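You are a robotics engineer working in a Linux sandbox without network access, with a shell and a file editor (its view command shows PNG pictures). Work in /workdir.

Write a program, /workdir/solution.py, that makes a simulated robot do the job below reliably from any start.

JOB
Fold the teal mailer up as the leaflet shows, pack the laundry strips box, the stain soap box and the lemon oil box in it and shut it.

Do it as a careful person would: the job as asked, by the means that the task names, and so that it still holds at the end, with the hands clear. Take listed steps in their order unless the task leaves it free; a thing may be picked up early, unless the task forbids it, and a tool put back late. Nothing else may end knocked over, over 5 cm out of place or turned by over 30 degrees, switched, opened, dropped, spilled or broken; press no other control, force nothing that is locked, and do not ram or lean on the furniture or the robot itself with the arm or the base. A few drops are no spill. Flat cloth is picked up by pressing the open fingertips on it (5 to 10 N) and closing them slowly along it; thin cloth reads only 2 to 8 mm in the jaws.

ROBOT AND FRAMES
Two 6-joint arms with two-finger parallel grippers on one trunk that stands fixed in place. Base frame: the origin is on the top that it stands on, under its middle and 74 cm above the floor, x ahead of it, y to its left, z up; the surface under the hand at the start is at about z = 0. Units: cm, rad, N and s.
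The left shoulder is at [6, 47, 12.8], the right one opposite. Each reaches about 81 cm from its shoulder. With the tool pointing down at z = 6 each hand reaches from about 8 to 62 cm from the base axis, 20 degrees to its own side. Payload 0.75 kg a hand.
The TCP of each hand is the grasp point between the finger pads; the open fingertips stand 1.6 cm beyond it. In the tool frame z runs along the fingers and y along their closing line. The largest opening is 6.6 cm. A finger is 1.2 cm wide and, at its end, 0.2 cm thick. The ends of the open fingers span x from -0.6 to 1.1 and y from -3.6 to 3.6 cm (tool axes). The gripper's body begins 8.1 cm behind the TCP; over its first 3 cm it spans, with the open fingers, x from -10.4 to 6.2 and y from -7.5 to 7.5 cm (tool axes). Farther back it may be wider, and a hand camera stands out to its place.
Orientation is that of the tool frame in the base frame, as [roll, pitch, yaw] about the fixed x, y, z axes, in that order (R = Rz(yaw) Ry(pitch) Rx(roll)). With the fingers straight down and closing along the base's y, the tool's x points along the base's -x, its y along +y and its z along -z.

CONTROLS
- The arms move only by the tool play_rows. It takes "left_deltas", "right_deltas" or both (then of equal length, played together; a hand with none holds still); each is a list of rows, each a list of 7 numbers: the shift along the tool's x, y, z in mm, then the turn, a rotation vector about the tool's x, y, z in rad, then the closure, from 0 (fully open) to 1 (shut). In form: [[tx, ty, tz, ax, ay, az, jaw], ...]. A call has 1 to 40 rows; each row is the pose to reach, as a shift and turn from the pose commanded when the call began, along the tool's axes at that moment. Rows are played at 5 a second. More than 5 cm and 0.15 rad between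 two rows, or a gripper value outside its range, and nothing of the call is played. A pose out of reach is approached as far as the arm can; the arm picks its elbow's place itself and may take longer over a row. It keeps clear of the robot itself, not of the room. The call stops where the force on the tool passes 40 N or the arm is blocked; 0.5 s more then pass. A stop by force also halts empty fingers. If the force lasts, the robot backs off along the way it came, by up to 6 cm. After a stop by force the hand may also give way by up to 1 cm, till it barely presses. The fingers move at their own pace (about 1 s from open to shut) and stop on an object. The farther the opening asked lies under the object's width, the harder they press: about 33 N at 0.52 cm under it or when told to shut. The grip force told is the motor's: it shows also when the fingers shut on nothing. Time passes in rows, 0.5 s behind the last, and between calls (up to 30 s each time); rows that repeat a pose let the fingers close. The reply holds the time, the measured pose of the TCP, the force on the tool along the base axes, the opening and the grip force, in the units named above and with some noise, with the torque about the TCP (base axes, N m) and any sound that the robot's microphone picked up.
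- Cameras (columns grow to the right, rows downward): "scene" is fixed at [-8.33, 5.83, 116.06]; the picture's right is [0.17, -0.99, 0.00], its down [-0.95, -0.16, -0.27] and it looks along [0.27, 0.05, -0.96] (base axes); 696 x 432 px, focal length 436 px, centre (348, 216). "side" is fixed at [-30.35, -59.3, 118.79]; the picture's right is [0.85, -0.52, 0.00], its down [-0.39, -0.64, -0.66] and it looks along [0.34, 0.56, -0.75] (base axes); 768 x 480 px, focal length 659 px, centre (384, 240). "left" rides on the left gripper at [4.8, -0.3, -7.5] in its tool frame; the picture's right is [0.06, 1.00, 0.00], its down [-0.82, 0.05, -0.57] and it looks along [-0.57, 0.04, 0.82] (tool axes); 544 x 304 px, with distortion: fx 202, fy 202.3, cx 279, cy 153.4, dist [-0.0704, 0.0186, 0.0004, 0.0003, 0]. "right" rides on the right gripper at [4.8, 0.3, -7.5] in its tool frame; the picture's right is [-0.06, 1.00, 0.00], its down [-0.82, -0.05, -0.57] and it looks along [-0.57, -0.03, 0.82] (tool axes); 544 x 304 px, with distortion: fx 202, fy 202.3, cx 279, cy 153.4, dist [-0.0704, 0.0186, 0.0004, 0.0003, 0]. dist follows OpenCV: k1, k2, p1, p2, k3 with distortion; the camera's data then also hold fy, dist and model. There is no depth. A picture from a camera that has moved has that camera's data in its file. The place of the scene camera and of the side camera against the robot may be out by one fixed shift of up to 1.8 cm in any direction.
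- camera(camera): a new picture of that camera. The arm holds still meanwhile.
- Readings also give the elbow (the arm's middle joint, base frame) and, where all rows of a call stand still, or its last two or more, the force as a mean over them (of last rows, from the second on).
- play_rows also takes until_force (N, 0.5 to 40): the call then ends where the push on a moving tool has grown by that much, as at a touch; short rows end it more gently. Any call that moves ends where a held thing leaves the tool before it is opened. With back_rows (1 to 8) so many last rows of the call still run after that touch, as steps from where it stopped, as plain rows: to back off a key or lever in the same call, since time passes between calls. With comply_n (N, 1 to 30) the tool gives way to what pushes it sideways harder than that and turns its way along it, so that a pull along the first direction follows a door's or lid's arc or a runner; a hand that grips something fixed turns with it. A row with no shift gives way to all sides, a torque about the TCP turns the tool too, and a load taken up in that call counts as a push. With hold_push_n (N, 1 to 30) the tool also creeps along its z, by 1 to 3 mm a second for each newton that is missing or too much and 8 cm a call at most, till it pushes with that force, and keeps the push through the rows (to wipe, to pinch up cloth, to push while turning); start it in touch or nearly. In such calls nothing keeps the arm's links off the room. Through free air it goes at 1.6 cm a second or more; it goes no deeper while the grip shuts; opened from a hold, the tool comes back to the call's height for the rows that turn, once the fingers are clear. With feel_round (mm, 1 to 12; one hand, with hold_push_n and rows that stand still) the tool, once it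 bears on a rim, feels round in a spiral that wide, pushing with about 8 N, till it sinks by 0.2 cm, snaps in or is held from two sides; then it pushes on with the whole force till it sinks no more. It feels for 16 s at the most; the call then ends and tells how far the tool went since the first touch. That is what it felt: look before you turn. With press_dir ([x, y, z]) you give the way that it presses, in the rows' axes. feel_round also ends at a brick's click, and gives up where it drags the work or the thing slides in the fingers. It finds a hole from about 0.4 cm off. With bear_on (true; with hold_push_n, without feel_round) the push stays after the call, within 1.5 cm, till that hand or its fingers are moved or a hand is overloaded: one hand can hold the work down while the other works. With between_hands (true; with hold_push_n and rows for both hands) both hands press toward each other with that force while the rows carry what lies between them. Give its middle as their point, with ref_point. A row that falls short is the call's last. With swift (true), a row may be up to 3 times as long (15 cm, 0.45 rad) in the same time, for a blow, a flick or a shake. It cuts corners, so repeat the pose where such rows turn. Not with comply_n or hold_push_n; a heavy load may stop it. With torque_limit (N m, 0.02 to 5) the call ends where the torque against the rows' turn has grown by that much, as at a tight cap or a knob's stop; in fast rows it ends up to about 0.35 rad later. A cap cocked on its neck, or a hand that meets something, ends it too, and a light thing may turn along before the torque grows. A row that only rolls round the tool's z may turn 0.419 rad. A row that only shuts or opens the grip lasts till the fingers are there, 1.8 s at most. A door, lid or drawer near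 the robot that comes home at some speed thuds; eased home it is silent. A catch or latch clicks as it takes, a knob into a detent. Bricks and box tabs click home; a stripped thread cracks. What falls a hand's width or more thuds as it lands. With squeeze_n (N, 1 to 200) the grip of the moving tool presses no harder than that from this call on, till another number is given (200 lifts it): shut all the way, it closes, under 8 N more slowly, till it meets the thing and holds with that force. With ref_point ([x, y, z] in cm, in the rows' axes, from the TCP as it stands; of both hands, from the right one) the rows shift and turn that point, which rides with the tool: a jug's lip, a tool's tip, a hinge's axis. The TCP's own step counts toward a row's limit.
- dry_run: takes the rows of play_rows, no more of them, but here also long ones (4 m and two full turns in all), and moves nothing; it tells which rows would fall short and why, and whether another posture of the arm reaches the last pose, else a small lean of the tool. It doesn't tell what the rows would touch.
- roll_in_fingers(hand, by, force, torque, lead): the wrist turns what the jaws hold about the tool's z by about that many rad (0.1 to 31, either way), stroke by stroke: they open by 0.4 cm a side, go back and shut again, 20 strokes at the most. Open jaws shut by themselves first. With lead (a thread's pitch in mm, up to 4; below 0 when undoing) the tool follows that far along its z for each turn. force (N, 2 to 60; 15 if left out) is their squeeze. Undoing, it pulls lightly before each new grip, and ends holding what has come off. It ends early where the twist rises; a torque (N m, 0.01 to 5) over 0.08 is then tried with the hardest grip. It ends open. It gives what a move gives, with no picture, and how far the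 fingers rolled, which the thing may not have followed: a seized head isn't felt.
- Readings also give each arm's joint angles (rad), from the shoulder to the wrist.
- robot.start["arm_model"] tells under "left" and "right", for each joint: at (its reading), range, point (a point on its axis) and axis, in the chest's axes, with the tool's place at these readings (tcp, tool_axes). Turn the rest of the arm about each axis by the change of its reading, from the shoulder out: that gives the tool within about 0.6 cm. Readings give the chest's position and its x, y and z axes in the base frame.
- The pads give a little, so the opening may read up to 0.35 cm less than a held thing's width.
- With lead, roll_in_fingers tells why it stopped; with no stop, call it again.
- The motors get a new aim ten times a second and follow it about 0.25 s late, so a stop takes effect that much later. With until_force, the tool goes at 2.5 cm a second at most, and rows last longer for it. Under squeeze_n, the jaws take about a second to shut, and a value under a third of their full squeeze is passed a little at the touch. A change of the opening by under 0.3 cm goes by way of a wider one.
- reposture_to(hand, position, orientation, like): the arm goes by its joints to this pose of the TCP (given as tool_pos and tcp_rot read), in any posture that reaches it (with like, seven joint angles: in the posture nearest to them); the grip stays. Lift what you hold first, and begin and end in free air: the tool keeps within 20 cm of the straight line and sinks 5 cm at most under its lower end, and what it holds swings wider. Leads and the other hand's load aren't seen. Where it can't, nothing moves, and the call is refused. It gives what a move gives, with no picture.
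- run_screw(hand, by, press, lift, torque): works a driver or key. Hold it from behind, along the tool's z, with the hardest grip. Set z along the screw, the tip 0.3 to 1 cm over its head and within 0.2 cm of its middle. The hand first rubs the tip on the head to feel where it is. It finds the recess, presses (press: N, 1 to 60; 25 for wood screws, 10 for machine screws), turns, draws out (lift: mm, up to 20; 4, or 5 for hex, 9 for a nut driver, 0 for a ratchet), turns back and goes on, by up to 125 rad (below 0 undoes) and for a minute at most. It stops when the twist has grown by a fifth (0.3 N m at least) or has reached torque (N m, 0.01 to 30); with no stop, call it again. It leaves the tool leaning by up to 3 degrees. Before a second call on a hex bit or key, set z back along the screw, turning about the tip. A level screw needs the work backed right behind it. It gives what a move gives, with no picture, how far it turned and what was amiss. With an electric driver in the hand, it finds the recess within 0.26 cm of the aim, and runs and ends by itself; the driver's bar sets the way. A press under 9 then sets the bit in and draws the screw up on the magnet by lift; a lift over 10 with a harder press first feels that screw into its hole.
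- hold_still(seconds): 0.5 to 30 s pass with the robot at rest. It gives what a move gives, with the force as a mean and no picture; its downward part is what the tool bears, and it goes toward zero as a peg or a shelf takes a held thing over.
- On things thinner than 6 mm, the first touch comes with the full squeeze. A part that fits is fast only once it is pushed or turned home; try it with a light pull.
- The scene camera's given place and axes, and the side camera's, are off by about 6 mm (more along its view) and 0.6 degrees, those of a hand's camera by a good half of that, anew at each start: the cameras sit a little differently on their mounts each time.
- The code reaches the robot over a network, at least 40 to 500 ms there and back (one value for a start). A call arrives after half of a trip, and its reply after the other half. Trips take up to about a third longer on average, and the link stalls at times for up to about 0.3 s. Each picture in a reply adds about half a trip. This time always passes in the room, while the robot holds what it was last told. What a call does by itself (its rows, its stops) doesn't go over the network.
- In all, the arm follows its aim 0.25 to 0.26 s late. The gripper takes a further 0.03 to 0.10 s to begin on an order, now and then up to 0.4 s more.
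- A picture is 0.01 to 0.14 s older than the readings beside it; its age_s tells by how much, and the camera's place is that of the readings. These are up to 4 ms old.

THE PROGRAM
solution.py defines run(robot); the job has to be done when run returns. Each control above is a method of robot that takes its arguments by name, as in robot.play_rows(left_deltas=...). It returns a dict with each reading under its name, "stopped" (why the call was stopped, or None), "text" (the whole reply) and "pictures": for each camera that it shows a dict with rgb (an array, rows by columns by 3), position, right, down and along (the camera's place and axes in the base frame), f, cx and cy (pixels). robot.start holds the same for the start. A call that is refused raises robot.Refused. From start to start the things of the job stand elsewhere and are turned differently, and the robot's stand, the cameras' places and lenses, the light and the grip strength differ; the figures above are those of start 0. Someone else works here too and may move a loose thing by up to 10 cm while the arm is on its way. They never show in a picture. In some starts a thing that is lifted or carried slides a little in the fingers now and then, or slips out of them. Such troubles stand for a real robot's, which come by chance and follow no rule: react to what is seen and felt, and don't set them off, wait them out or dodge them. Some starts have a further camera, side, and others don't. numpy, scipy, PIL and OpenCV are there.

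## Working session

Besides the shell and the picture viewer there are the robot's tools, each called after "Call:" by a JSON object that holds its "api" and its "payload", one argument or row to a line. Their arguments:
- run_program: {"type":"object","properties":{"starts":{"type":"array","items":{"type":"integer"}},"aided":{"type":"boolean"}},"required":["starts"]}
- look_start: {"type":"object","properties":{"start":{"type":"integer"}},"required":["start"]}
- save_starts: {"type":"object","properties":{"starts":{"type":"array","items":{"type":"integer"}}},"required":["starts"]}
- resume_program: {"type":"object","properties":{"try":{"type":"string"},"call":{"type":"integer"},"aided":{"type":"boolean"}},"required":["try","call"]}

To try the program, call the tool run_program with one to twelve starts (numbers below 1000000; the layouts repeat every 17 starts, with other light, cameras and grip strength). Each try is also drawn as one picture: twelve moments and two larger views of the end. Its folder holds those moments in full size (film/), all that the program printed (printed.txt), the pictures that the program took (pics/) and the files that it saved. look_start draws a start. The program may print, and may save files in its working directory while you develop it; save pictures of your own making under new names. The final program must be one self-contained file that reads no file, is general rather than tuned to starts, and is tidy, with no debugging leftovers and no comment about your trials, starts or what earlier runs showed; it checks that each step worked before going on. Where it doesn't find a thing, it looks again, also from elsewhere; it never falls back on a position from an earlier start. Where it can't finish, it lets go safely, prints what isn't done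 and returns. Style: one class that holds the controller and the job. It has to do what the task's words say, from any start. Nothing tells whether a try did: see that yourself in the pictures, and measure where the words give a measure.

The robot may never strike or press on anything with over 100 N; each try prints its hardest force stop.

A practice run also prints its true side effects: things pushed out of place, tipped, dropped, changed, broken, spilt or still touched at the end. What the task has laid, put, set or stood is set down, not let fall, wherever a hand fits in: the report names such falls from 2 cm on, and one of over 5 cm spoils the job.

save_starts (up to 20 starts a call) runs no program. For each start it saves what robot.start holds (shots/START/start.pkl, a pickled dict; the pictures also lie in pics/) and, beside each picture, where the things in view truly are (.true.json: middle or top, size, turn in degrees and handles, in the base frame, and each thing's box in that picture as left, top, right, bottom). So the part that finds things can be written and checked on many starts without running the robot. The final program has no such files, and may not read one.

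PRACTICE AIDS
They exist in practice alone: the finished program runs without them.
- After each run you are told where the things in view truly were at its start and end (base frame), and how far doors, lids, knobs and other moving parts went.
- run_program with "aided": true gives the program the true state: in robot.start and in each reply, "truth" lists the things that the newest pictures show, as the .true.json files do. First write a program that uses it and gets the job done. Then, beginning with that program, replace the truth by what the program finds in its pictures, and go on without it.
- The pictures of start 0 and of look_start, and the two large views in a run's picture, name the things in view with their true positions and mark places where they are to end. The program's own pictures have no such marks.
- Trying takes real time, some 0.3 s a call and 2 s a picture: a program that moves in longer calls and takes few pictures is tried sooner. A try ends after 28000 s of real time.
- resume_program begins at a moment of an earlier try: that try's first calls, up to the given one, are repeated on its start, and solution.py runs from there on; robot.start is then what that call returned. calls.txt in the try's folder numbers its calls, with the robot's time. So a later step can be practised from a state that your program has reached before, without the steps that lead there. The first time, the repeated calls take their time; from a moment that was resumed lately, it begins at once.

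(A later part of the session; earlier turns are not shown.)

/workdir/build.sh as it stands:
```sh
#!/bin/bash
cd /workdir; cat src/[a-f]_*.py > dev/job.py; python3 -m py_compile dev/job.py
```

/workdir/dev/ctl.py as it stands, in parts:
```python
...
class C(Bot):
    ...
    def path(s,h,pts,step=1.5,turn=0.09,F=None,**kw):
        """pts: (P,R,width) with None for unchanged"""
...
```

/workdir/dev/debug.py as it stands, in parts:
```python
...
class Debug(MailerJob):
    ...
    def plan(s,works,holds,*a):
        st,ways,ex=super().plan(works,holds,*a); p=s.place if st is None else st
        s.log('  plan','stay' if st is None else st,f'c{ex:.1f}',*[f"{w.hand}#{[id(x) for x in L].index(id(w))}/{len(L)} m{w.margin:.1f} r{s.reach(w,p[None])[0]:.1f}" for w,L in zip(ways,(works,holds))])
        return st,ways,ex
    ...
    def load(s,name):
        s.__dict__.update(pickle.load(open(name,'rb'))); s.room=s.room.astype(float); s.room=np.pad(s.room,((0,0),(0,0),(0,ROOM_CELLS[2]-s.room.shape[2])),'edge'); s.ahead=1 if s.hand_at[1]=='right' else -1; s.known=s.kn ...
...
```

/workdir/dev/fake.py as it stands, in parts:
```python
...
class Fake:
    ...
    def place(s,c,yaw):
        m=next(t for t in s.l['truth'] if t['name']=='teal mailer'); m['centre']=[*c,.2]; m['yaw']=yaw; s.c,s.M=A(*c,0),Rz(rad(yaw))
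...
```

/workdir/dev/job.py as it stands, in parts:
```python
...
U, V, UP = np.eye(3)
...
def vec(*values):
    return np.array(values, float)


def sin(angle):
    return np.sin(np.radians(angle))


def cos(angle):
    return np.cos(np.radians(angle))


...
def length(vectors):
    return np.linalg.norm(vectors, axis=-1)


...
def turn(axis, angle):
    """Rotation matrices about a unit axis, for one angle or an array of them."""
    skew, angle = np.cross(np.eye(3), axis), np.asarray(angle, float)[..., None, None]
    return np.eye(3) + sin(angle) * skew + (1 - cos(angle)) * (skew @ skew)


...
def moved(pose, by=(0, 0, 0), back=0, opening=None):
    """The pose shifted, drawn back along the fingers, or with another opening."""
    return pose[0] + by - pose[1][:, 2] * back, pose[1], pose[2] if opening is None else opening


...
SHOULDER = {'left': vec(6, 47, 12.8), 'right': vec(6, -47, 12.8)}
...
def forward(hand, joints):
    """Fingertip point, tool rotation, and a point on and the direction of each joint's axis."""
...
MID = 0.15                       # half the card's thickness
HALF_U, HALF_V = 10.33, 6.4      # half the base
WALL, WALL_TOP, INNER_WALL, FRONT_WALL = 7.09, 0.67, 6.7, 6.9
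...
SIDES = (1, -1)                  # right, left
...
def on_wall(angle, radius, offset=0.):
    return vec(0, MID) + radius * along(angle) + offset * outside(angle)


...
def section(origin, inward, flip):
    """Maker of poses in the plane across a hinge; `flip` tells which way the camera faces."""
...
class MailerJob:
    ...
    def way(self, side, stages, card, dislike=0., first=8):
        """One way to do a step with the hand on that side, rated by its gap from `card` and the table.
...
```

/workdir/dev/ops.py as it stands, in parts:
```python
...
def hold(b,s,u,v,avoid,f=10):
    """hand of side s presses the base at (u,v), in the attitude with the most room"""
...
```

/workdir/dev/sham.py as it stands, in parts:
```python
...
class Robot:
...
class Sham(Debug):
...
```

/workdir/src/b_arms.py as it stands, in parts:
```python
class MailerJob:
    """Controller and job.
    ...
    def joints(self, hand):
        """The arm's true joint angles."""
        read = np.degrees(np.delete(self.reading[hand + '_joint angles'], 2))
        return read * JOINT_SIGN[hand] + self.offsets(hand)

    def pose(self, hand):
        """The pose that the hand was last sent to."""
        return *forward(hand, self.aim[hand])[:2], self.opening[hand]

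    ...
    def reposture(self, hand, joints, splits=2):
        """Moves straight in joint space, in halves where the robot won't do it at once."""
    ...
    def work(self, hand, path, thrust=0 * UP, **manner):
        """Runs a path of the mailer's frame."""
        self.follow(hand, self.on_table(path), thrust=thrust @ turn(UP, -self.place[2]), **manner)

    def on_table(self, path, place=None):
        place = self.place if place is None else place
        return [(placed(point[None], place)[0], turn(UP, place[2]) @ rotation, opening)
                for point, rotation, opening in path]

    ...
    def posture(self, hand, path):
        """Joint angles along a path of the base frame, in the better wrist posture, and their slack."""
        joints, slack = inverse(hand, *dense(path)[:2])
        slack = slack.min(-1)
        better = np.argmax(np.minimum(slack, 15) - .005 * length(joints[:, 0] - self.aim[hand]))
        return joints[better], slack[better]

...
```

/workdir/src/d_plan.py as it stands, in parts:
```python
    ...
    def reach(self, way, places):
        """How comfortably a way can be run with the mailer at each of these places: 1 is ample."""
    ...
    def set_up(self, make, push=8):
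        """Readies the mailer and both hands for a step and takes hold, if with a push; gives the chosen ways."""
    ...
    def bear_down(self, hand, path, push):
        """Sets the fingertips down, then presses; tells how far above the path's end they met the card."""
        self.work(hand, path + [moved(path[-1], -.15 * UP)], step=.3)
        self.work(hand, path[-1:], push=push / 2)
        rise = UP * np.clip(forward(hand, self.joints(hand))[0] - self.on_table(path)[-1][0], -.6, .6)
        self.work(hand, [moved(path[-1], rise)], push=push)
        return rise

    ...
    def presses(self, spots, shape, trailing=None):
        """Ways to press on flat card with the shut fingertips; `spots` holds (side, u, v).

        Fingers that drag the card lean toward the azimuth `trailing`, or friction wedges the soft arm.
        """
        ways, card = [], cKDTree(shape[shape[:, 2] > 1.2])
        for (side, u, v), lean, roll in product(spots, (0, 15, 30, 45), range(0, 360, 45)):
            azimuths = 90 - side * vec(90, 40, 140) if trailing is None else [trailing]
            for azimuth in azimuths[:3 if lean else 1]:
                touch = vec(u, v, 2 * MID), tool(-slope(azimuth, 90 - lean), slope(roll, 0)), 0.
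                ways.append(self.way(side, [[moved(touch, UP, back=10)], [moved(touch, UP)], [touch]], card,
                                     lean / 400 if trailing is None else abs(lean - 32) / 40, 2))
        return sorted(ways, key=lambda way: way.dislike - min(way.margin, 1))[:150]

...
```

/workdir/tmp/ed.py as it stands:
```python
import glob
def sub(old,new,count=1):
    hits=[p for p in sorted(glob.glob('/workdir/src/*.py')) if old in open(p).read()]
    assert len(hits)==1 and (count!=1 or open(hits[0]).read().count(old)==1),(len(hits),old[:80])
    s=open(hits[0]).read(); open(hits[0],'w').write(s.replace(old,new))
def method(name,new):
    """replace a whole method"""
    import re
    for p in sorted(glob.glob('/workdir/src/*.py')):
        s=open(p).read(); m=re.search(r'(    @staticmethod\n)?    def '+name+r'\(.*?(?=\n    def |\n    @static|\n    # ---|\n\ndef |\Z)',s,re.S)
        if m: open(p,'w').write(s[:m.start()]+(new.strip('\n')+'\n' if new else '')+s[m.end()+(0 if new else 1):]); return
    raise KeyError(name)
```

```bash
cd /workdir; tail -9 runs/075*/log.txt | cut -c1-330
```

```text
104  glance 27.2,12.4,-82 off -0.3,-0.0,-0 
108    hold r [0.  2.5 0.3] [-0.5  -0.   -0.87] w 0.02 F [ 2.  5. 15.]
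119 58 16 0.6 rise 0.13 [0.1 e-0.27,-0.07 f-2,1 g0.4 w2.97] [0.2 e-0.24,0.02 f-9,-1 g2.7 w3.06] [-0.0 e1.07,0.11 f0,-2 g0.1 w2.96] [0.0 e1.02,0.06 f-0,-2 g0.0 w2.96] [0.0 e1.06,-0.07 f-1,-2 g0.0 w2.96] [0.0 e1.07,-0.16 f-1,-2 g0.0 w2.96] 0.0 [26.8, 12.3, 0.2]
130 70 16 0.6 rise 0.05 [0.0 e-0.23,0.02 f-4,-1 g1.5 w3.01] [0.1 e-0.25,0.05 f-8,-0 g3.5 w3.06] [0.3 e-0.23,-0.15 f-6,-3 g2.8 w3.10] [-0.0 e1.11,-0.06 f-1,-3 g0.1 w2.94] [0.0 e1.06,0.01 f-0,-2 g0.1 w2.94] [0.0 e1.13,0.01 f-1,-1 g0.1 w2.94] 0.0 [26.9, 12.3, 0.2]
141 80 16 0.6 rise -0.00 [0.0 e-0.48,0.02 f-3,10 g0.7 w2.94] [-0.0 e-0.18,0.05 f-8,4 g3.1 w3.07] [0.5 e-0.23,-0.12 f-6,-3 g3.2 w3.04] [3.1 e-0.27,-0.21 f-6,-4 g2.8 w3.04] [0.6 e1.14,-0.03 f0,-3 g0.1 w2.94] [0.5 e1.06,-0.12 f-1,-3 g0.2 w2.94] 0.5 [26.9, 12.3, 0.2]
152 45 16 0.6 rise 0.13 [0.5 e-0.19,0.02 f-1,-2 g0.0 w2.97] [0.6 e-0.22,0.04 f-7,-1 g2.1 w3.05] [3.0 e-0.19,0.11 f-7,-2 g2.4 w3.04] [4.6 e-0.10,0.01 f-7,-4 g2.3 w3.04] [6.7 e-0.16,-0.18 f-7,-3 g2.1 w3.05] [0.0 e1.07,-0.07 f-1,-2 g0.0 w2.95] 0.0 [27.0, 12.3, 0.2]
163 70 24 0.6 rise 0.04 [0.0 e-0.44,-0.00 f-4,4 g0.7 w2.96] [0.0 e-0.03,0.10 f-9,-0 g4.3 w3.08] [0.1 e0.09,-0.15 f-7,-3 g2.8 w3.06] [1.8 e0.12,-0.28 f-7,-2 g3.7 w3.07] [1.1 e1.54,-0.10 f0,-1 g0.1 w2.96] [1.1 e1.53,-0.18 f1,-3 g0.1 w2.96] 1.1 [27.2, 12.3, 0.2]
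174 58 24 0 rise 0.14 [1.1 e-0.01,-0.03 f-2,1 g0.1 w2.95] [1.4 e0.22,0.11 f-8,-1 g2.8 w3.05] [1.6 e0.26,0.05 f-8,-2 g3.3 w3.05] [0.5 e1.68,0.10 f-0,-2 g0.1 w2.97] [0.5 e1.67,0.03 f0,-3 g0.0 w2.97] [0.5 e1.50,-0.13 f-0,-3 g0.1 w2.97] 0.5 [27.3, 12.3, 0.2]
174 cpu 3
```

```bash
cd /workdir; cat > dev/x_prise.py <<'E'
(hand,(_,(down,),arc),*_),hold=b.set_up(b.prising,32)
side=1 if b.hand_at[1]==hand else -1
flip=1 if section(vec(0,0,0),V,1)(vec(0,0),58)[1][:,0]@down[1][:,0]>0 else -1
def F(): return b.T['teal mailer front wall']['now']
def st():
    M=turn(UP,b.place[2]); P=forward(hand,b.joints(hand))[0]; e=(P-b.pose(hand)[0])@M; f=vec(*b.reading[hand+'_force'])@M
    return f"[{F():.1f} e{e[1]:.2f},{e[2]:.2f} f{f[1]:.0f},{f[2]:.0f} g{b.reading[hand+'_gripper_force']:.1f}]"
for lean,thrust,rot,op,steps in ((85,20,1,6.4,((4,),(4,),(4,),(7,),(10,),(14,))),(85,20,1,6.4,((2,5,8,11,14),)),(45,20,1,3,((4,),(4,),(4,),(7,),(10,),(14,))),(45,20,1,3,((2,5,8,11,14),)),(35,20,1.5,2,((2,5,8,11,14),)),(65,20,2,3,((2,5,8,11,14),))):
    at=partial(section(vec(side*2.2,-HALF_V,0),V,flip),opening=op,finger=1)
    down=at(vec(-FRONT_WALL-.5,0),lean); out=[]
    b.work(hand,[moved(down,2*UP),moved(down,.7*UP)],step=2)
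    rise=b.bear_down(hand,[down],6); down=moved(down,rise)
    b.work(hand,[moved(down,.6*V)],push=6,thrust=3*V,step=.2)
    b.work(hand,[moved(down,.7*V)],push=8,thrust=thrust*V); out.append(st())
    for A in steps:
        P=[moved(at(on_wall(a,FRONT_WALL-.2),lean+rot*a),rise-.15*UP) for a in A]
        b.work(hand,P,thrust=thrust*np.array([vec(0,cos(a),-sin(a)) for a in A])); out.append(st())
    b.work(hand,[moved(P[-1],-2*V)])
    b.log(lean,thrust,rot,f'rise {rise[2]:.2f}',*out,F(),b.T['teal mailer']['centre'][:2])
E
```

```text
(no output)
```

Call:
{"api": "resume_program", "payload": {
  "try": "074_start9",
  "call": 94,
  "aided": true
}}

```text
start 9: the program ran to its end; ended at 195 s after 57 calls; force stops 0; side effects: sample box is still touched; picture: runs/076_start9/film.png
truly, at the start (base frame, cm): teal mailer middle [6.6, 21.0, 0.2], turned -85.0 degrees; laundry strips box middle [1.5, -21.1, 1.7], turned 63.0 degrees; teal mailer inside top [7.0, 21.0, 0.3], turned -85.0 degrees; stain soap box middle [9.6, -25.3, 1.8], turned 63.0 degrees; lemon oil box middle [17.1, -29.1, 1.8], turned 63.0 degrees; teal mailer right lid wing middle [27.4, 11.0, 0.2], turned to 0.0 degrees (shut 90.0, open 0.0); teal mailer right back ear middle [17.6, 9.1, 0.2], turned to 0.0 degrees (shut 90.0, open 0.0); teal mailer tuck flap middle [35.6, 23.7, 0.2], turned to -0.0 degrees (shut 90.0, open 0.0); teal mailer lid middle [26.2, 22.8, 0.2], turned to -0.0 degrees (shut 90.0, open 0.0); teal mailer back wall middle [16.5, 21.9, 0.2], turned to -0.0 degrees (shut 90.0, open 0.0); teal mailer right inner wall middle [8.6, -0.5, 0.2], turned to 0.0 degrees (shut 90.0, open 0.0); teal mailer right wall top middle [8.2, 3.3, 0.2],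 turned to 0.0 degrees (shut 90.0, open 0.0); teal mailer right outer wall middle [7.9, 7.2, 0.2], turned to 0.0 degrees (shut 90.0, open 0.0); small black board middle [9.3, -25.1, 0.5], turned 63.0 degrees; teal mailer left lid wing middle [25.2, 34.7, 0.2], turned to 0.0 degrees (shut 90.0, open 0.0); teal mailer right front ear middle [-2.0, 7.3, 0.2], turned to -0.0 degrees (shut 90.0, open 0.0)
truly, at the end (base frame, cm): teal mailer middle [26.9, 12.4, 0.2], turned -82.0 degrees; laundry strips box middle [1.5, -21.1, 1.7], turned 63.0 degrees; teal mailer inside top [27.3, 12.4, 0.3], turned -82.0 degrees; stain soap box middle [9.6, -25.3, 1.8], turned 63.0 degrees; lemon oil box middle [17.1, -29.1, 1.8], turned 63.0 degrees; teal mailer front wall middle [17.0, 11.0, 0.2], turned to 0.0 degrees (shut 90.0, open 0.0); teal mailer back wall middle [36.7, 13.7, 0.2], turned to 0.0 degrees (shut 90.0, open 0.0); teal mailer left front ear middle [15.4, 23.8, 0.2], turned to 0.0 degrees (shut 90.0, open 0.0); teal mailer right outer wall middle [28.7, -1.4, 0.2], turned to 0.0 degrees (shut 90.0, open 0.0); teal mailer right back ear middle [38.3, 0.9, 0.2], turned to 0.0 degrees (shut 90.0, open 0.0); teal mailer left outer wall middle [25.0, 26.1, 0.2], turned to 0.0 degrees (shut 90.0, open 0.0); teal mailer left back ear middle [34.9, 26.4, 0.2], turned to 0.1 degrees (shut 90.0, open 0.0); teal mailer right front ear middle [18.8, -1.7, 0.2], turned to 0.1 degrees (shut 90.0, open 0.0); teal mailer right wall top middle [29.2, -5.3, 0.2], turned to -0.0 degrees (shut 90.0, open 0.0); teal mailer lid middle [46.4, 15.0, 0.2], turned to -0.0 degrees (shut 90.0, open 0.0); teal mailer left wall top middle [24.5, 30.0, 0.2], turned to -0.0 degrees (shut 90.0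, open 0.0)
truly, parts that move: teal mailer right lid wing turns from 90 (shut) to 0 (open) degrees: 0 at the start, 0 to 0.1 on the way, 0.1 at the end; teal mailer right back ear turns from 90 (shut) to 0 (open) degrees: 0 at the start, 0 to 0 on the way, 0 at the end; teal mailer tuck flap turns from 90 (shut) to 0 (open) degrees: -0 at the start, -0 to -0 on the way, -0 at the end; teal mailer lid turns from 90 (shut) to 0 (open) degrees: -0 at the start, -0 to -0 on the way, -0 at the end; teal mailer back wall turns from 90 (shut) to 0 (open) degrees: -0 at the start, -0 to -0 on the way, 0 at the end; teal mailer right inner wall turns from 90 (shut) to 0 (open) degrees: 0 at the start, 0 to 0 on the way, 0 at the end; teal mailer right wall top turns from 90 (shut) to 0 (open) degrees: 0 at the start, 0 to 0 on the way, -0 at the end; teal mailer right outer wall turns from 90 (shut) to 0 (open) degrees: 0 at the start, 0 to 0 on the way, 0 at the end
```

```bash
cd /workdir; tail -8 runs/076*/log.txt | cut -c1-330
```

```text
  File "/workdir/dev/debug.py", line 79, in follow
    super().follow(hand,path,push,*a,**k)
    ~~~~~~~~~~~~~~^^^^^^^^^^^^^^^^^^^^^^^
  File "/workdir/dev/job.py", line 472, in follow
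    raise InterruptedError(stopped)
InterruptedError: a pose was out of reach

151 cpu 3
```

```bash
cd /workdir; grep -E "rise|STOP|hold" runs/076*/log.txt | cut -c1-330
```

```text
108    hold r [0.  2.5 0.3] [-0.5  -0.   -0.87] w 0.0 F [ 2.  4. 24.]
121 85 20 1 rise -0.05 [0.1 e-0.61,0.05 f-10,14 g4.7] [2.0 e-0.23,-0.12 f-9,-2 g3.0] [2.2 e-0.26,-0.09 f-7,-1 g3.7] [2.3 e-0.26,-0.09 f-9,-1 g3.7] [4.2 e-0.24,-0.16 f-8,-1 g3.8] [6.3 e-0.25,-0.34 f-9,-0 g4.0] [10.1 e-0.31,-0.28 f-9,2 g3.9] 0.0 [26.9, 12.4]
129 85 20 1 rise 0.03 [0.0 e-0.23,-0.01 f-9,3 g4.1] [10.0 e-0.36,-0.38 f-9,0 g4.2] 0.0 [26.9, 12.4]
142 45 20 1 rise 0.15 [-0.0 e-0.25,0.04 f-9,-0 g2.0] [4.3 e-0.26,0.14 f-8,-2 g2.0] [4.3 e-0.21,0.13 f-8,-3 g2.8] [4.3 e-0.21,0.13 f-8,-1 g2.3] [6.6 e-0.21,0.04 f-8,-3 g2.9] [8.2 e-0.23,-0.06 f-8,-2 g3.3] [0.0 e1.44,-0.26 f-1,-2 g0.0] 0.0 [26.9, 12.4]
150 45 20 1 rise 0.14 [-0.0 e-0.21,0.06 f-10,2 g1.9] [-0.0 e1.33,-0.18 f-1,-2 g0.0] 0.0 [26.9, 12.4]
151   STOP play_rows a pose was out of reach ["row 6 (row 6: the arm would meet the robot's body; short by 0.1 cm and 0.105 rad)"]
```

```bash
cd /workdir; cat > tmp/p.py <<'E'
from ed import *
method('prising','''
    def prising(self):
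        """Ways to lay the flat of one finger against the edge of the front wall and to tip the wall up by it."""
        card, ways = self.card(), []
        tree = cKDTree(card)
        for side, u, flip in product(SIDES, (2.2, -2.2), SIDES):
            at = partial(section(vec(u, -HALF_V, 0), V, flip), opening=6.4, finger=1)
            down = at(vec(-FRONT_WALL - .5, 0), 85)
            arc = [at(on_wall(angle, FRONT_WALL - .2) - (0, MID), 85 + angle) for angle in range(2, 57, 3)]
            ways.append(self.way(side, [[moved(down, 9 * UP)], [down], arc], tree))
        return ways, self.presses([(side, 0, v) for side in SIDES for v in (10, 12)], card), card
''')
E
cd tmp && python p.py && cd .. && ./build.sh; cat > dev/x_prise.py <<'E'
b.plan=partial(MailerJob.plan,b); plan=b.plan; b.plan=lambda w,h,s,r,m=(): plan(w,h,s,r+1,m)
(hand,(_,(down,),arc),*_),hold=b.set_up(b.prising,32)
u=down[0][0]
flip=1 if section(vec(0,0,0),V,1)(vec(0,0),58)[1][:,0]@down[1][:,0]>0 else -1
def F(): return b.T['teal mailer front wall']['now']
def st():
    M=turn(UP,b.place[2]); P=forward(hand,b.joints(hand))[0]; e=(P-b.pose(hand)[0])@M; f=vec(*b.reading[hand+'_force'])@M
    return f"[{F():.1f} e{e[0]:.2f},{e[1]:.2f},{e[2]:.2f} f{f[1]:.0f},{f[2]:.0f} g{b.reading[hand+'_gripper_force']:.1f}]"
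S=((2,5,8,11,14,18),)
for lean,thrust,rot,push,steps in ((85,20,1,8,S),(85,20,0,8,S),(80,20,1,8,S),(85,13,1,8,S),(85,20,1,3,S),(86.5,20,1.4,8,S),(75,20,1,8,S),(85,20,1,8,(range(2,20,3),range(20,30,3),range(32,42,3),range(44,57,3)))):
    at=partial(section(vec(u,-HALF_V,0),V,flip),opening=6.4,finger=1)
    down=at(vec(-FRONT_WALL-.5,0),lean); out=[]
    b.work(hand,[moved(down,2*UP),moved(down,.7*UP)],step=2)
    rise=b.bear_down(hand,[down],6); down=moved(down,rise)
    b.work(hand,[moved(down,.6*V)],push=6,thrust=3*V,step=.2)
    b.work(hand,[moved(down,.7*V)],push=push,thrust=thrust*V); out.append(st())
    for A in steps:
        P=[moved(at(on_wall(a,FRONT_WALL-.2),lean+rot*a),rise-.15*UP) for a in A]
        b.work(hand,P,thrust=thrust*np.array([vec(0,cos(a),-sin(a)) for a in A])); out.append(st())
    b.work(hand,[moved(P[-1],-2*vec(0,cos(A[-1]),-sin(A[-1])))])
    b.log(lean,thrust,rot,push,f'rise {rise[2]:.2f}',*out,F(),b.T['teal mailer']['centre'][:2])
E
```

```text
(no output)
```

Call:
{"api": "resume_program", "payload": {
  "try": "074_start9",
  "call": 94,
  "aided": true
}}

```text
start 9: the program ran to its end; ended at 131 s after 3 calls; force stops 0; side effects: none; picture: runs/077_start9/film.png
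truly, at the start (base frame, cm): teal mailer middle [6.6, 21.0, 0.2], turned -85.0 degrees; laundry strips box middle [1.5, -21.1, 1.7], turned 63.0 degrees; teal mailer inside top [7.0, 21.0, 0.3], turned -85.0 degrees; stain soap box middle [9.6, -25.3, 1.8], turned 63.0 degrees; lemon oil box middle [17.1, -29.1, 1.8], turned 63.0 degrees; teal mailer right lid wing middle [27.4, 11.0, 0.2], turned to 0.0 degrees (shut 90.0, open 0.0); teal mailer right back ear middle [17.6, 9.1, 0.2], turned to 0.0 degrees (shut 90.0, open 0.0); teal mailer tuck flap middle [35.6, 23.7, 0.2], turned to -0.0 degrees (shut 90.0, open 0.0); teal mailer lid middle [26.2, 22.8, 0.2], turned to -0.0 degrees (shut 90.0, open 0.0); teal mailer back wall middle [16.5, 21.9, 0.2], turned to -0.0 degrees (shut 90.0, open 0.0); teal mailer right inner wall middle [8.6, -0.5, 0.2], turned to 0.0 degrees (shut 90.0, open 0.0); teal mailer right wall top middle [8.2, 3.3, 0.2], turned to 0.0 degrees (shut 90.0, open 0.0); teal mailer right outer wall middle [7.9, 7.2, 0.2], turned to 0.0 degrees (shut 90.0, open 0.0); small black board middle [9.3, -25.1, 0.5], turned 63.0 degrees; teal mailer left lid wing middle [25.2, 34.7, 0.2], turned to 0.0 degrees (shut 90.0, open 0.0); teal mailer right front ear middle [-2.0, 7.3, 0.2], turned to -0.0 degrees (shut 90.0, open 0.0)
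truly, at the end (base frame, cm): teal mailer middle [26.9, 12.4, 0.2], turned -82.0 degrees; laundry strips box middle [1.5, -21.1, 1.7], turned 63.0 degrees; teal mailer inside top [27.3, 12.4, 0.3], turned -82.0 degrees; stain soap box middle [9.6, -25.3, 1.8], turned 63.0 degrees; lemon oil box middle [17.1, -29.1, 1.8], turned 63.0 degrees; teal mailer left outer wall middle [25.0, 26.1, 0.2], turned to 0.0 degrees (shut 90.0, open 0.0); teal mailer left wall top middle [24.5, 30.0, 0.2], turned to -0.0 degrees (shut 90.0, open 0.0); teal mailer left inner wall middle [24.0, 33.8, 0.2], turned to 0.0 degrees (shut 90.0, open 0.0); teal mailer left back ear middle [34.9, 26.5, 0.2], turned to 0.1 degrees (shut 90.0, open 0.0); teal mailer right inner wall middle [29.8, -9.0, 0.2], turned to 0.0 degrees (shut 90.0, open 0.0); teal mailer left front ear middle [15.4, 23.8, 0.2], turned to 0.0 degrees (shut 90.0, open 0.0); teal mailer right wall top middle [29.2, -5.3, 0.2], turned to -0.0 degrees (shut 90.0, open 0.0); teal mailer right outer wall middle [28.7, -1.4, 0.2], turned to 0.0 degrees (shut 90.0, open 0.0); teal mailer right back ear middle [38.3, 0.9, 0.2], turned to 0.0 degrees (shut 90.0, open 0.0); teal mailer back wall middle [36.7, 13.7, 0.2], turned to 0.0 degrees (shut 90.0, open 0.0); teal mailer front wall middle [17.0, 11.0, 0.2], turned to 0.1 degrees (shut 90.0, open 0.0)
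truly, parts that move: teal mailer right lid wing turns from 90 (shut) to 0 (open) degrees: 0 at the start, 0 to 0 on the way, 0 at the end; teal mailer right back ear turns from 90 (shut) to 0 (open) degrees: 0 at the start, 0 to 0 on the way, 0 at the end; teal mailer tuck flap turns from 90 (shut) to 0 (open) degrees: -0 at the start, -0 to -0 on the way, -0 at the end; teal mailer lid turns from 90 (shut) to 0 (open) degrees: -0 at the start, -0 to -0 on the way, -0 at the end; teal mailer back wall turns from 90 (shut) to 0 (open) degrees: -0 at the start, -0 to -0 on the way, 0 at the end; teal mailer right inner wall turns from 90 (shut) to 0 (open) degrees: 0 at the start, 0 to 0 on the way, 0 at the end; teal mailer right wall top turns from 90 (shut) to 0 (open) degrees: 0 at the start, 0 to 0 on the way, -0 at the end; teal mailer right outer wall turns from 90 (shut) to 0 (open) degrees: 0 at the start, 0 to 0 on the way, 0 at the end
```

```bash
cd /workdir; grep -E "rise|STOP|hold|Error" runs/077*/log.txt | cut -c1-330
```

```text
    work, *holds = ways = self.arrange(make)
    raise RuntimeError('the hands have no room for it')
RuntimeError: the hands have no room for it
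```

```bash
cd /workdir; cat > tmp/p.py <<'E'
from ed import *
sub("- (0, MID), 85 + angle) for angle in range(2, 57, 3)]","- (0, MID), np.interp(angle, (0, 24, 56), (85, 109, 117)))\n                   for angle in range(2, 57, 3)]")
sub("for side in SIDES for v in (10, 12)], card), card","for side in SIDES for v in (11,)], card), card")
sub("min(way.margin, 1))[:150]","min(way.margin, 1))[:160]")
E
cd tmp && python p.py && cd .. && ./build.sh; sed -i 's/lean+rot\*a),rise/lean+rot*np.interp(a,(0,24,56),(0,24,32))),rise/' dev/x_prise.py
cat > tmp/t3.py <<'E'
import sys; sys.path.insert(0,'/workdir/dev')
from sham import *
os.chdir('/workdir/tmp'); r=Robot(9); b=r.job=Sham(r); b.load('/workdir/runs/074_start9/cp01.pkl')
W,H,c=b.prising(); print(len(H))
print(np.round([b.reach(w,b.place[None])[0] for w in W],1))
st,ways,ex=b.plan(W,H,c,1.3); print(st,ex,ways[1].stages[2][0][1][:,2],open('log.txt').read())
E
python tmp/t3.py
```

```text
160
[-3.1 -3.1 -7.6 -7.6  1.7 -0.6  2.2 -0.6]
None 0.7746710325276164 [-0.71 -0.   -0.71] 94   plan stay c0.8 left#6/8 m3.2 r2.2 right#124/160 m1.2 r0.8
```

Call:
{"api": "resume_program", "payload": {
  "try": "074_start9",
  "call": 94,
  "aided": true
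}}

```text
start 9: the program ran to its end; ended at 226 s after 81 calls; force stops 0; side effects: sample box back is still touched; picture: runs/078_start9/film.png
truly, at the start (base frame, cm): teal mailer middle [6.6, 21.0, 0.2], turned -85.0 degrees; laundry strips box middle [1.5, -21.1, 1.7], turned 63.0 degrees; teal mailer inside top [7.0, 21.0, 0.3], turned -85.0 degrees; stain soap box middle [9.6, -25.3, 1.8], turned 63.0 degrees; lemon oil box middle [17.1, -29.1, 1.8], turned 63.0 degrees; teal mailer right lid wing middle [27.4, 11.0, 0.2], turned to 0.0 degrees (shut 90.0, open 0.0); teal mailer right back ear middle [17.6, 9.1, 0.2], turned to 0.0 degrees (shut 90.0, open 0.0); teal mailer tuck flap middle [35.6, 23.7, 0.2], turned to -0.0 degrees (shut 90.0, open 0.0); teal mailer lid middle [26.2, 22.8, 0.2], turned to -0.0 degrees (shut 90.0, open 0.0); teal mailer back wall middle [16.5, 21.9, 0.2], turned to -0.0 degrees (shut 90.0, open 0.0); teal mailer right inner wall middle [8.6, -0.5, 0.2], turned to 0.0 degrees (shut 90.0, open 0.0); teal mailer right wall top middle [8.2, 3.3, 0.2], turned to 0.0 degrees (shut 90.0, open 0.0); teal mailer right outer wall middle [7.9, 7.2, 0.2], turned to 0.0 degrees (shut 90.0, open 0.0); small black board middle [9.3, -25.1, 0.5], turned 63.0 degrees; teal mailer left lid wing middle [25.2, 34.7, 0.2], turned to 0.0 degrees (shut 90.0, open 0.0); teal mailer right front ear middle [-2.0, 7.3, 0.2], turned to -0.0 degrees (shut 90.0, open 0.0)
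truly, at the end (base frame, cm): teal mailer middle [26.9, 12.1, 0.2], turned -82.0 degrees; laundry strips box middle [1.5, -21.1, 1.7], turned 63.0 degrees; teal mailer inside top [27.3, 12.2, 0.3], turned -82.0 degrees; stain soap box middle [9.6, -25.3, 1.8], turned 63.0 degrees; lemon oil box middle [17.1, -29.1, 1.8], turned 63.0 degrees; teal mailer back wall middle [36.8, 13.5, 0.2], turned to 0.0 degrees (shut 90.0, open 0.0); teal mailer front wall middle [17.2, 10.8, 1.1], turned to 15.9 degrees (shut 90.0, open 0.0); teal mailer lid middle [46.5, 14.8, 0.2], turned to 0.0 degrees (shut 90.0, open 0.0); teal mailer right back ear middle [38.4, 0.7, 0.2], turned to 0.1 degrees (shut 90.0, open 0.0); teal mailer left front ear middle [15.5, 23.6, 1.1], turned to -0.0 degrees (shut 90.0, open 0.0); teal mailer right lid wing middle [48.1, 3.1, 0.2], turned to 0.2 degrees (shut 90.0, open 0.0); teal mailer left back ear middle [34.8, 26.2, 0.2], turned to 0.1 degrees (shut 90.0, open 0.0); teal mailer left outer wall middle [25.0, 25.9, 0.2], turned to 0.3 degrees (shut 90.0, open 0.0); teal mailer left lid wing middle [44.9, 26.6, 0.2], turned to 0.2 degrees (shut 90.0, open 0.0); teal mailer right front ear middle [19.1, -2.0, 1.1], turned to 0.1 degrees (shut 90.0, open 0.0); teal mailer right outer wall middle [28.8, -1.6, 0.2], turned to 0.3 degrees (shut 90.0, open 0.0)
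truly, parts that move: teal mailer right lid wing turns from 90 (shut) to 0 (open) degrees: 0 at the start, 0 to 0.2 on the way, 0.2 at the end; teal mailer right back ear turns from 90 (shut) to 0 (open) degrees: 0 at the start, 0 to 0.1 on the way, 0.1 at the end; teal mailer tuck flap turns from 90 (shut) to 0 (open) degrees: -0 at the start, -0 to -0 on the way, 0 at the end; teal mailer lid turns from 90 (shut) to 0 (open) degrees: -0 at the start, -0 to 0.1 on the way, 0 at the end; teal mailer back wall turns from 90 (shut) to 0 (open) degrees: -0 at the start, -0 to 4.6 on the way, 0 at the end; teal mailer right inner wall turns from 90 (shut) to 0 (open) degrees: 0 at the start, 0 to 0 on the way, 0 at the end; teal mailer right wall top turns from 90 (shut) to 0 (open) degrees: 0 at the start, 0 to 0 on the way, -0 at the end; teal mailer right outer wall turns from 90 (shut) to 0 (open) degrees: 0 at the start, 0 to 0.4 on the way, 0.3 at the end
```

```bash
cd /workdir; grep -E "rise|STOP|hold|Error" runs/078*/log.txt | cut -c1-330
```

```text
108    hold r [ 0.  11.   0.3] [-0.71 -0.   -0.71] w 0.0 F [ 3.  5. 25.]
116 85 20 1 8 rise 0.01 [0.1 e0.10,-0.19,0.06 f-8,4 g1.3] [13.8 e0.12,-0.38,-0.29 f-10,2 g1.3] -0.8 [26.8, 12.3]
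124 85 20 0 8 rise 0.03 [-0.8 e-0.04,-0.21,-0.02 f-9,2 g1.3] [1.7 e-0.02,-0.44,-0.23 f-7,-3 g1.7] 0.9 [26.8, 12.3]
132 80 20 1 8 rise 0.04 [0.8 e0.09,-0.15,0.02 f-9,3 g1.7] [6.8 e0.12,-0.47,-0.23 f-9,1 g1.3] 0.1 [26.8, 12.3]
140 85 13 1 8 rise 0.03 [0.1 e-0.04,-0.33,-0.03 f-5,7 g1.4] [-0.7 e0.09,0.09,-0.23 f-2,-0 g0.0] -0.7 [26.8, 12.2]
148 85 20 1 3 rise 0.03 [-0.7 e-0.20,-0.23,-0.06 f-8,2 g1.3] [13.8 e0.05,-0.33,-0.35 f-10,3 g1.0] -0.7 [26.9, 12.2]
156 86.5 20 1.4 8 rise -0.00 [-0.6 e0.07,-0.21,0.05 f-8,7 g0.9] [0.3 e0.39,0.33,0.48 f-7,19 g0.0] -0.0 [26.9, 12.1]
164 75 20 1 8 rise 0.08 [0.0 e0.05,-0.16,0.04 f-8,-0 g1.1] [3.9 e0.07,-0.37,-0.14 f-9,-1 g1.6] 2.3 [26.9, 12.1]
175 85 20 1 8 rise -0.05 [2.3 e0.16,-0.76,0.06 f-11,16 g1.5] [15.2 e0.10,-0.29,-0.27 f-8,2 g1.5] [22.3 e0.13,-0.53,-0.52 f-10,3 g1.5] [23.3 e0.18,-1.16,-0.62 f-12,1 g1.6] [37.6 e0.14,-1.63,-0.87 f-11,2 g1.4] 15.9 [26.9, 12.1]
_pickle.PicklingError: Can't pickle <function <lambda> at 0x7eff90ec8860>: attribute lookup <lambda> on debug failed
```

```bash
cd /workdir; cat > tmp/p.py <<'E'
from ed import *
method('prising','''
    def prising(self):
        """Ways to push against the edge of the flat front wall with one fingertip and to tip it up by friction.

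        The other hand presses on the base in line with the push, on the side of the farther arm.
        """
        card, ways = self.card(), []
        tree, u = cKDTree(card), 7 * max(SIDES, key=lambda side: length(SHOULDER[self.hand_at[side]] - self.place * (1, 1, 0)))
        for side, flip, lean, slant in product(SIDES, SIDES, (76, 62), (0, 15, -15, 30)):
            at = partial(section(vec(u, -HALF_V, 0), V, flip), opening=4., finger=1, slant=side * slant)
            down = at(vec(-FRONT_WALL - .5, 0), lean)
            arc = [at(on_wall(angle, FRONT_WALL - .2) - (0, MID), lean + .5 * angle) for angle in range(2, 63, 3)]
            ways.append(self.way(side, [[moved(down, 9 * UP)], [down], arc], tree, abs(slant) / 100 + (76 - lean) / 100))
        return ways, self.presses([(side, u, 2.5) for side in SIDES], card), card
''')
E
cd tmp && python p.py && cd .. && ./build.sh; cat > dev/x_prise.py <<'E'
import types
b.__class__=type('D2',(Debug,),{'plan':lambda s,w,h,sh,r,m=(): Debug.plan(s,w,h,sh,r+1,m),'save':lambda s,n:None})
(hand,(_,(down,),arc),*_),hold=b.set_up(b.prising,34)
u=7*np.sign(down[0][0]); side=1 if b.hand_at[1]==hand else -1
flip=1 if section(vec(0,0,0),V,1)(vec(0,0),58)[1][:,0]@down[1][:,0]>0 else -1
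def F(): return b.T['teal mailer front wall']['now']
def st():
    M=turn(UP,b.place[2]); P=forward(hand,b.joints(hand))[0]; e=(P-b.pose(hand)[0])@M; f=vec(*b.reading[hand+'_force'])@M
    return f"[{F():.1f}/{b.T['teal mailer back wall']['now']:.0f} e{e[0]:.2f},{e[1]:.2f},{e[2]:.2f} f{f[1]:.0f},{f[2]:.0f} g{b.reading[hand+'_gripper_force']:.1f}]"
S=((2,5,8,11,14,18),)
for lean,thrust,slant,steps in ((76,30,0,S),(76,24,0,S),(62,30,0,S),(62,24,0,S),(76,30,15,S),(76,30,30,S),(76,30,-15,S),(76,30,0,(range(2,20,3),range(20,40,3),range(41,63,3)))):
  try:
    at=partial(section(vec(u,-HALF_V,0),V,flip),opening=4.,finger=1,slant=side*slant)
    down=at(vec(-FRONT_WALL-.5,0),lean); out=[]
    if b.posture(hand,b.on_table([b_ for b_ in [moved(down,2*UP),down]]))[1]<3: b.log('rise skip',lean,slant); continue
    b.work(hand,[moved(down,2*UP),moved(down,.7*UP)],step=2)
    rise=b.bear_down(hand,[down],6); down=moved(down,rise)
    b.work(hand,[moved(down,.6*V)],push=6,thrust=3*V,step=.2)
    b.work(hand,[moved(down,.7*V)],push=8,thrust=thrust*V); out.append(st())
    for A in steps:
        P=[moved(at(on_wall(a,FRONT_WALL-.2),lean+.5*a),rise-.15*UP) for a in A]
        b.work(hand,P,thrust=thrust*np.array([vec(0,cos(a),-sin(a)) for a in A])); out.append(st())
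    b.work(hand,[moved(P[-1],-2*vec(0,cos(A[-1]),-sin(A[-1])))])
    b.log(lean,thrust,slant,f'rise {rise[2]:.2f}',*out,F(),b.T['teal mailer']['centre'][:2],b.T['teal mailer']['yaw'],b.reading[hold.hand+'_force'])
  except InterruptedError as e: b.log('Error',e); b.reposture(hand,b.joints(hand))
E
```

```text
(no output)
```

Call:
{"api": "resume_program", "payload": {
  "try": "074_start9",
  "call": 94,
  "aided": true
}}

```text
start 9: the program ran to its end; ended at 229 s after 80 calls; force stops 0; side effects: sample box is still touched; picture: runs/079_start9/film.png
truly, at the start (base frame, cm): teal mailer middle [6.6, 21.0, 0.2], turned -85.0 degrees; laundry strips box middle [1.5, -21.1, 1.7], turned 63.0 degrees; teal mailer inside top [7.0, 21.0, 0.3], turned -85.0 degrees; stain soap box middle [9.6, -25.3, 1.8], turned 63.0 degrees; lemon oil box middle [17.1, -29.1, 1.8], turned 63.0 degrees; teal mailer right lid wing middle [27.4, 11.0, 0.2], turned to 0.0 degrees (shut 90.0, open 0.0); teal mailer right back ear middle [17.6, 9.1, 0.2], turned to 0.0 degrees (shut 90.0, open 0.0); teal mailer tuck flap middle [35.6, 23.7, 0.2], turned to -0.0 degrees (shut 90.0, open 0.0); teal mailer lid middle [26.2, 22.8, 0.2], turned to -0.0 degrees (shut 90.0, open 0.0); teal mailer back wall middle [16.5, 21.9, 0.2], turned to -0.0 degrees (shut 90.0, open 0.0); teal mailer right inner wall middle [8.6, -0.5, 0.2], turned to 0.0 degrees (shut 90.0, open 0.0); teal mailer right wall top middle [8.2, 3.3, 0.2], turned to 0.0 degrees (shut 90.0, open 0.0); teal mailer right outer wall middle [7.9, 7.2, 0.2], turned to 0.0 degrees (shut 90.0, open 0.0); small black board middle [9.3, -25.1, 0.5], turned 63.0 degrees; teal mailer left lid wing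 middle [25.2, 34.7, 0.2], turned to 0.0 degrees (shut 90.0, open 0.0); teal mailer right front ear middle [-2.0, 7.3, 0.2], turned to -0.0 degrees (shut 90.0, open 0.0)
truly, at the end (base frame, cm): teal mailer middle [27.2, 12.1, 0.2], turned -84.0 degrees; laundry strips box middle [1.5, -21.1, 1.7], turned 63.0 degrees; teal mailer inside top [27.6, 12.2, 0.3], turned -84.0 degrees; stain soap box middle [9.6, -25.3, 1.8], turned 63.0 degrees; lemon oil box middle [17.1, -29.1, 1.8], turned 63.0 degrees; teal mailer right outer wall middle [28.6, -1.7, 0.2], turned to 0.0 degrees (shut 90.0, open 0.0); teal mailer right back ear middle [38.3, 0.3, 0.2], turned to 0.0 degrees (shut 90.0, open 0.0); teal mailer right wall top middle [29.0, -5.6, 0.2], turned to -0.0 degrees (shut 90.0, open 0.0); teal mailer right front ear middle [18.7, -1.7, 0.2], turned to 0.1 degrees (shut 90.0, open 0.0); teal mailer back wall middle [37.1, 13.1, 0.2], turned to 0.0 degrees (shut 90.0, open 0.0); teal mailer front wall middle [17.3, 11.1, 0.2], turned to 0.6 degrees (shut 90.0, open 0.0); teal mailer right inner wall middle [29.4, -9.4, 0.2], turned to 0.0 degrees (shut 90.0, open 0.0); teal mailer right lid wing middle [48.1, 2.3, 0.2], turned to 0.1 degrees (shut 90.0, open 0.0); teal mailer lid middle [46.8, 14.1, 0.2], turned to -0.0 degrees (shut 90.0, open 0.0); teal mailer left front ear middle [16.1, 24.0, 0.2], turned to -0.0 degrees (shut 90.0, open 0.0); teal mailer left outer wall middle [25.8, 26.0, 0.2], turned to 0.5 degrees (shut 90.0, open 0.0)
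truly, parts that move: teal mailer right lid wing turns from 90 (shut) to 0 (open) degrees: 0 at the start, 0 to 0.1 on the way, 0.1 at the end; teal mailer right back ear turns from 90 (shut) to 0 (open) degrees: 0 at the start, 0 to 0 on the way, 0 at the end; teal mailer tuck flap turns from 90 (shut) to 0 (open) degrees: -0 at the start, -0 to -0 on the way, -0 at the end; teal mailer lid turns from 90 (shut) to 0 (open) degrees: -0 at the start, -0 to -0 on the way, -0 at the end; teal mailer back wall turns from 90 (shut) to 0 (open) degrees: -0 at the start, -0 to -0 on the way, 0 at the end; teal mailer right inner wall turns from 90 (shut) to 0 (open) degrees: 0 at the start, 0 to 0 on the way, 0 at the end; teal mailer right wall top turns from 90 (shut) to 0 (open) degrees: 0 at the start, 0 to 0 on the way, -0 at the end; teal mailer right outer wall turns from 90 (shut) to 0 (open) degrees: 0 at the start, 0 to 0 on the way, 0 at the end
```

```bash
cd /workdir; grep -E "rise|STOP|hold|Error|plan" runs/079*/log.txt | cut -c1-330
```

```text
97   plan stay c0.9 left#17/32 m3.3 r0.9 right#127/160 m1.2 r1.2
108    hold r [7.  2.5 0.3] [-0.71 -0.   -0.71] w 0.0 F [ 5.  9. 20.]
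116 76 30 0 rise 0.01 [0.1/0 e-0.03,-0.25,0.03 f-11,3 g5.4] [0.0/0 e-0.62,3.13,-0.64 f0,-2 g0.0] 0.0 [26.9, 12.3] -83.0 [5.3, 8.1, 20.7]
124 76 24 0 rise 0.02 [-0.0/0 e0.06,-0.20,0.05 f-11,4 g3.7] [0.3/0 e-0.40,2.20,-0.45 f0,-3 g0.1] 0.3 [26.9, 12.2] -83.0 [4.0, 7.2, 21.3]
132 62 30 0 rise 0.08 [0.3/0 e-0.04,-0.21,0.02 f-11,-2 g4.4] [9.9/0 e-0.26,-0.34,-0.63 f-9,-4 g4.6] 0.0 [27.0, 12.2] -83.0 [5.0, 8.3, 22.1]
140 62 24 0 rise 0.11 [0.0/0 e0.02,-0.27,0.04 f-8,1 g2.7] [0.0/0 e-0.53,2.24,-0.51 f-0,-2 g0.0] 0.0 [27.0, 12.2] -83.0 [3.6, 8.1, 21.9]
148 76 30 15 rise 0.24 [0.1/0 e-0.06,-0.18,0.07 f-9,0 g5.2] [0.7/0 e-0.71,2.48,-0.68 f0,-2 g0.0] 0.7 [27.0, 12.2] -83.0 [3.7, 5.2, 22.0]
156 76 30 30 rise 0.44 [0.6/0 e-0.16,-0.22,0.08 f-10,1 g4.8] [9.0/0 e-0.48,-0.33,-1.00 f-8,-5 g4.1] 0.0 [27.2, 12.2] -84.0 [3.3, 4.6, 21.2]
164 76 30 -15 rise 0.10 [0.1/0 e-0.00,-0.13,0.05 f-11,0 g6.4] [0.0/0 e-0.58,3.56,-0.46 f1,-2 g0.0] 0.0 [27.2, 12.2] -84.0 [3.2, 5.2, 23.1]
174 76 30 0 rise -0.04 [0.0/0 e-0.02,-0.13,0.09 f-12,13 g4.3] [0.6/0 e-0.55,2.64,-0.51 f-1,-2 g0.2] [0.6/0 e-0.67,2.40,-0.98 f-1,-1 g0.1] [0.6/0 e-1.02,1.41,-2.42 f-2,0 g0.0] 0.6 [27.2, 12.1] -84.0 [2.5, 4.3, 22.2]
```

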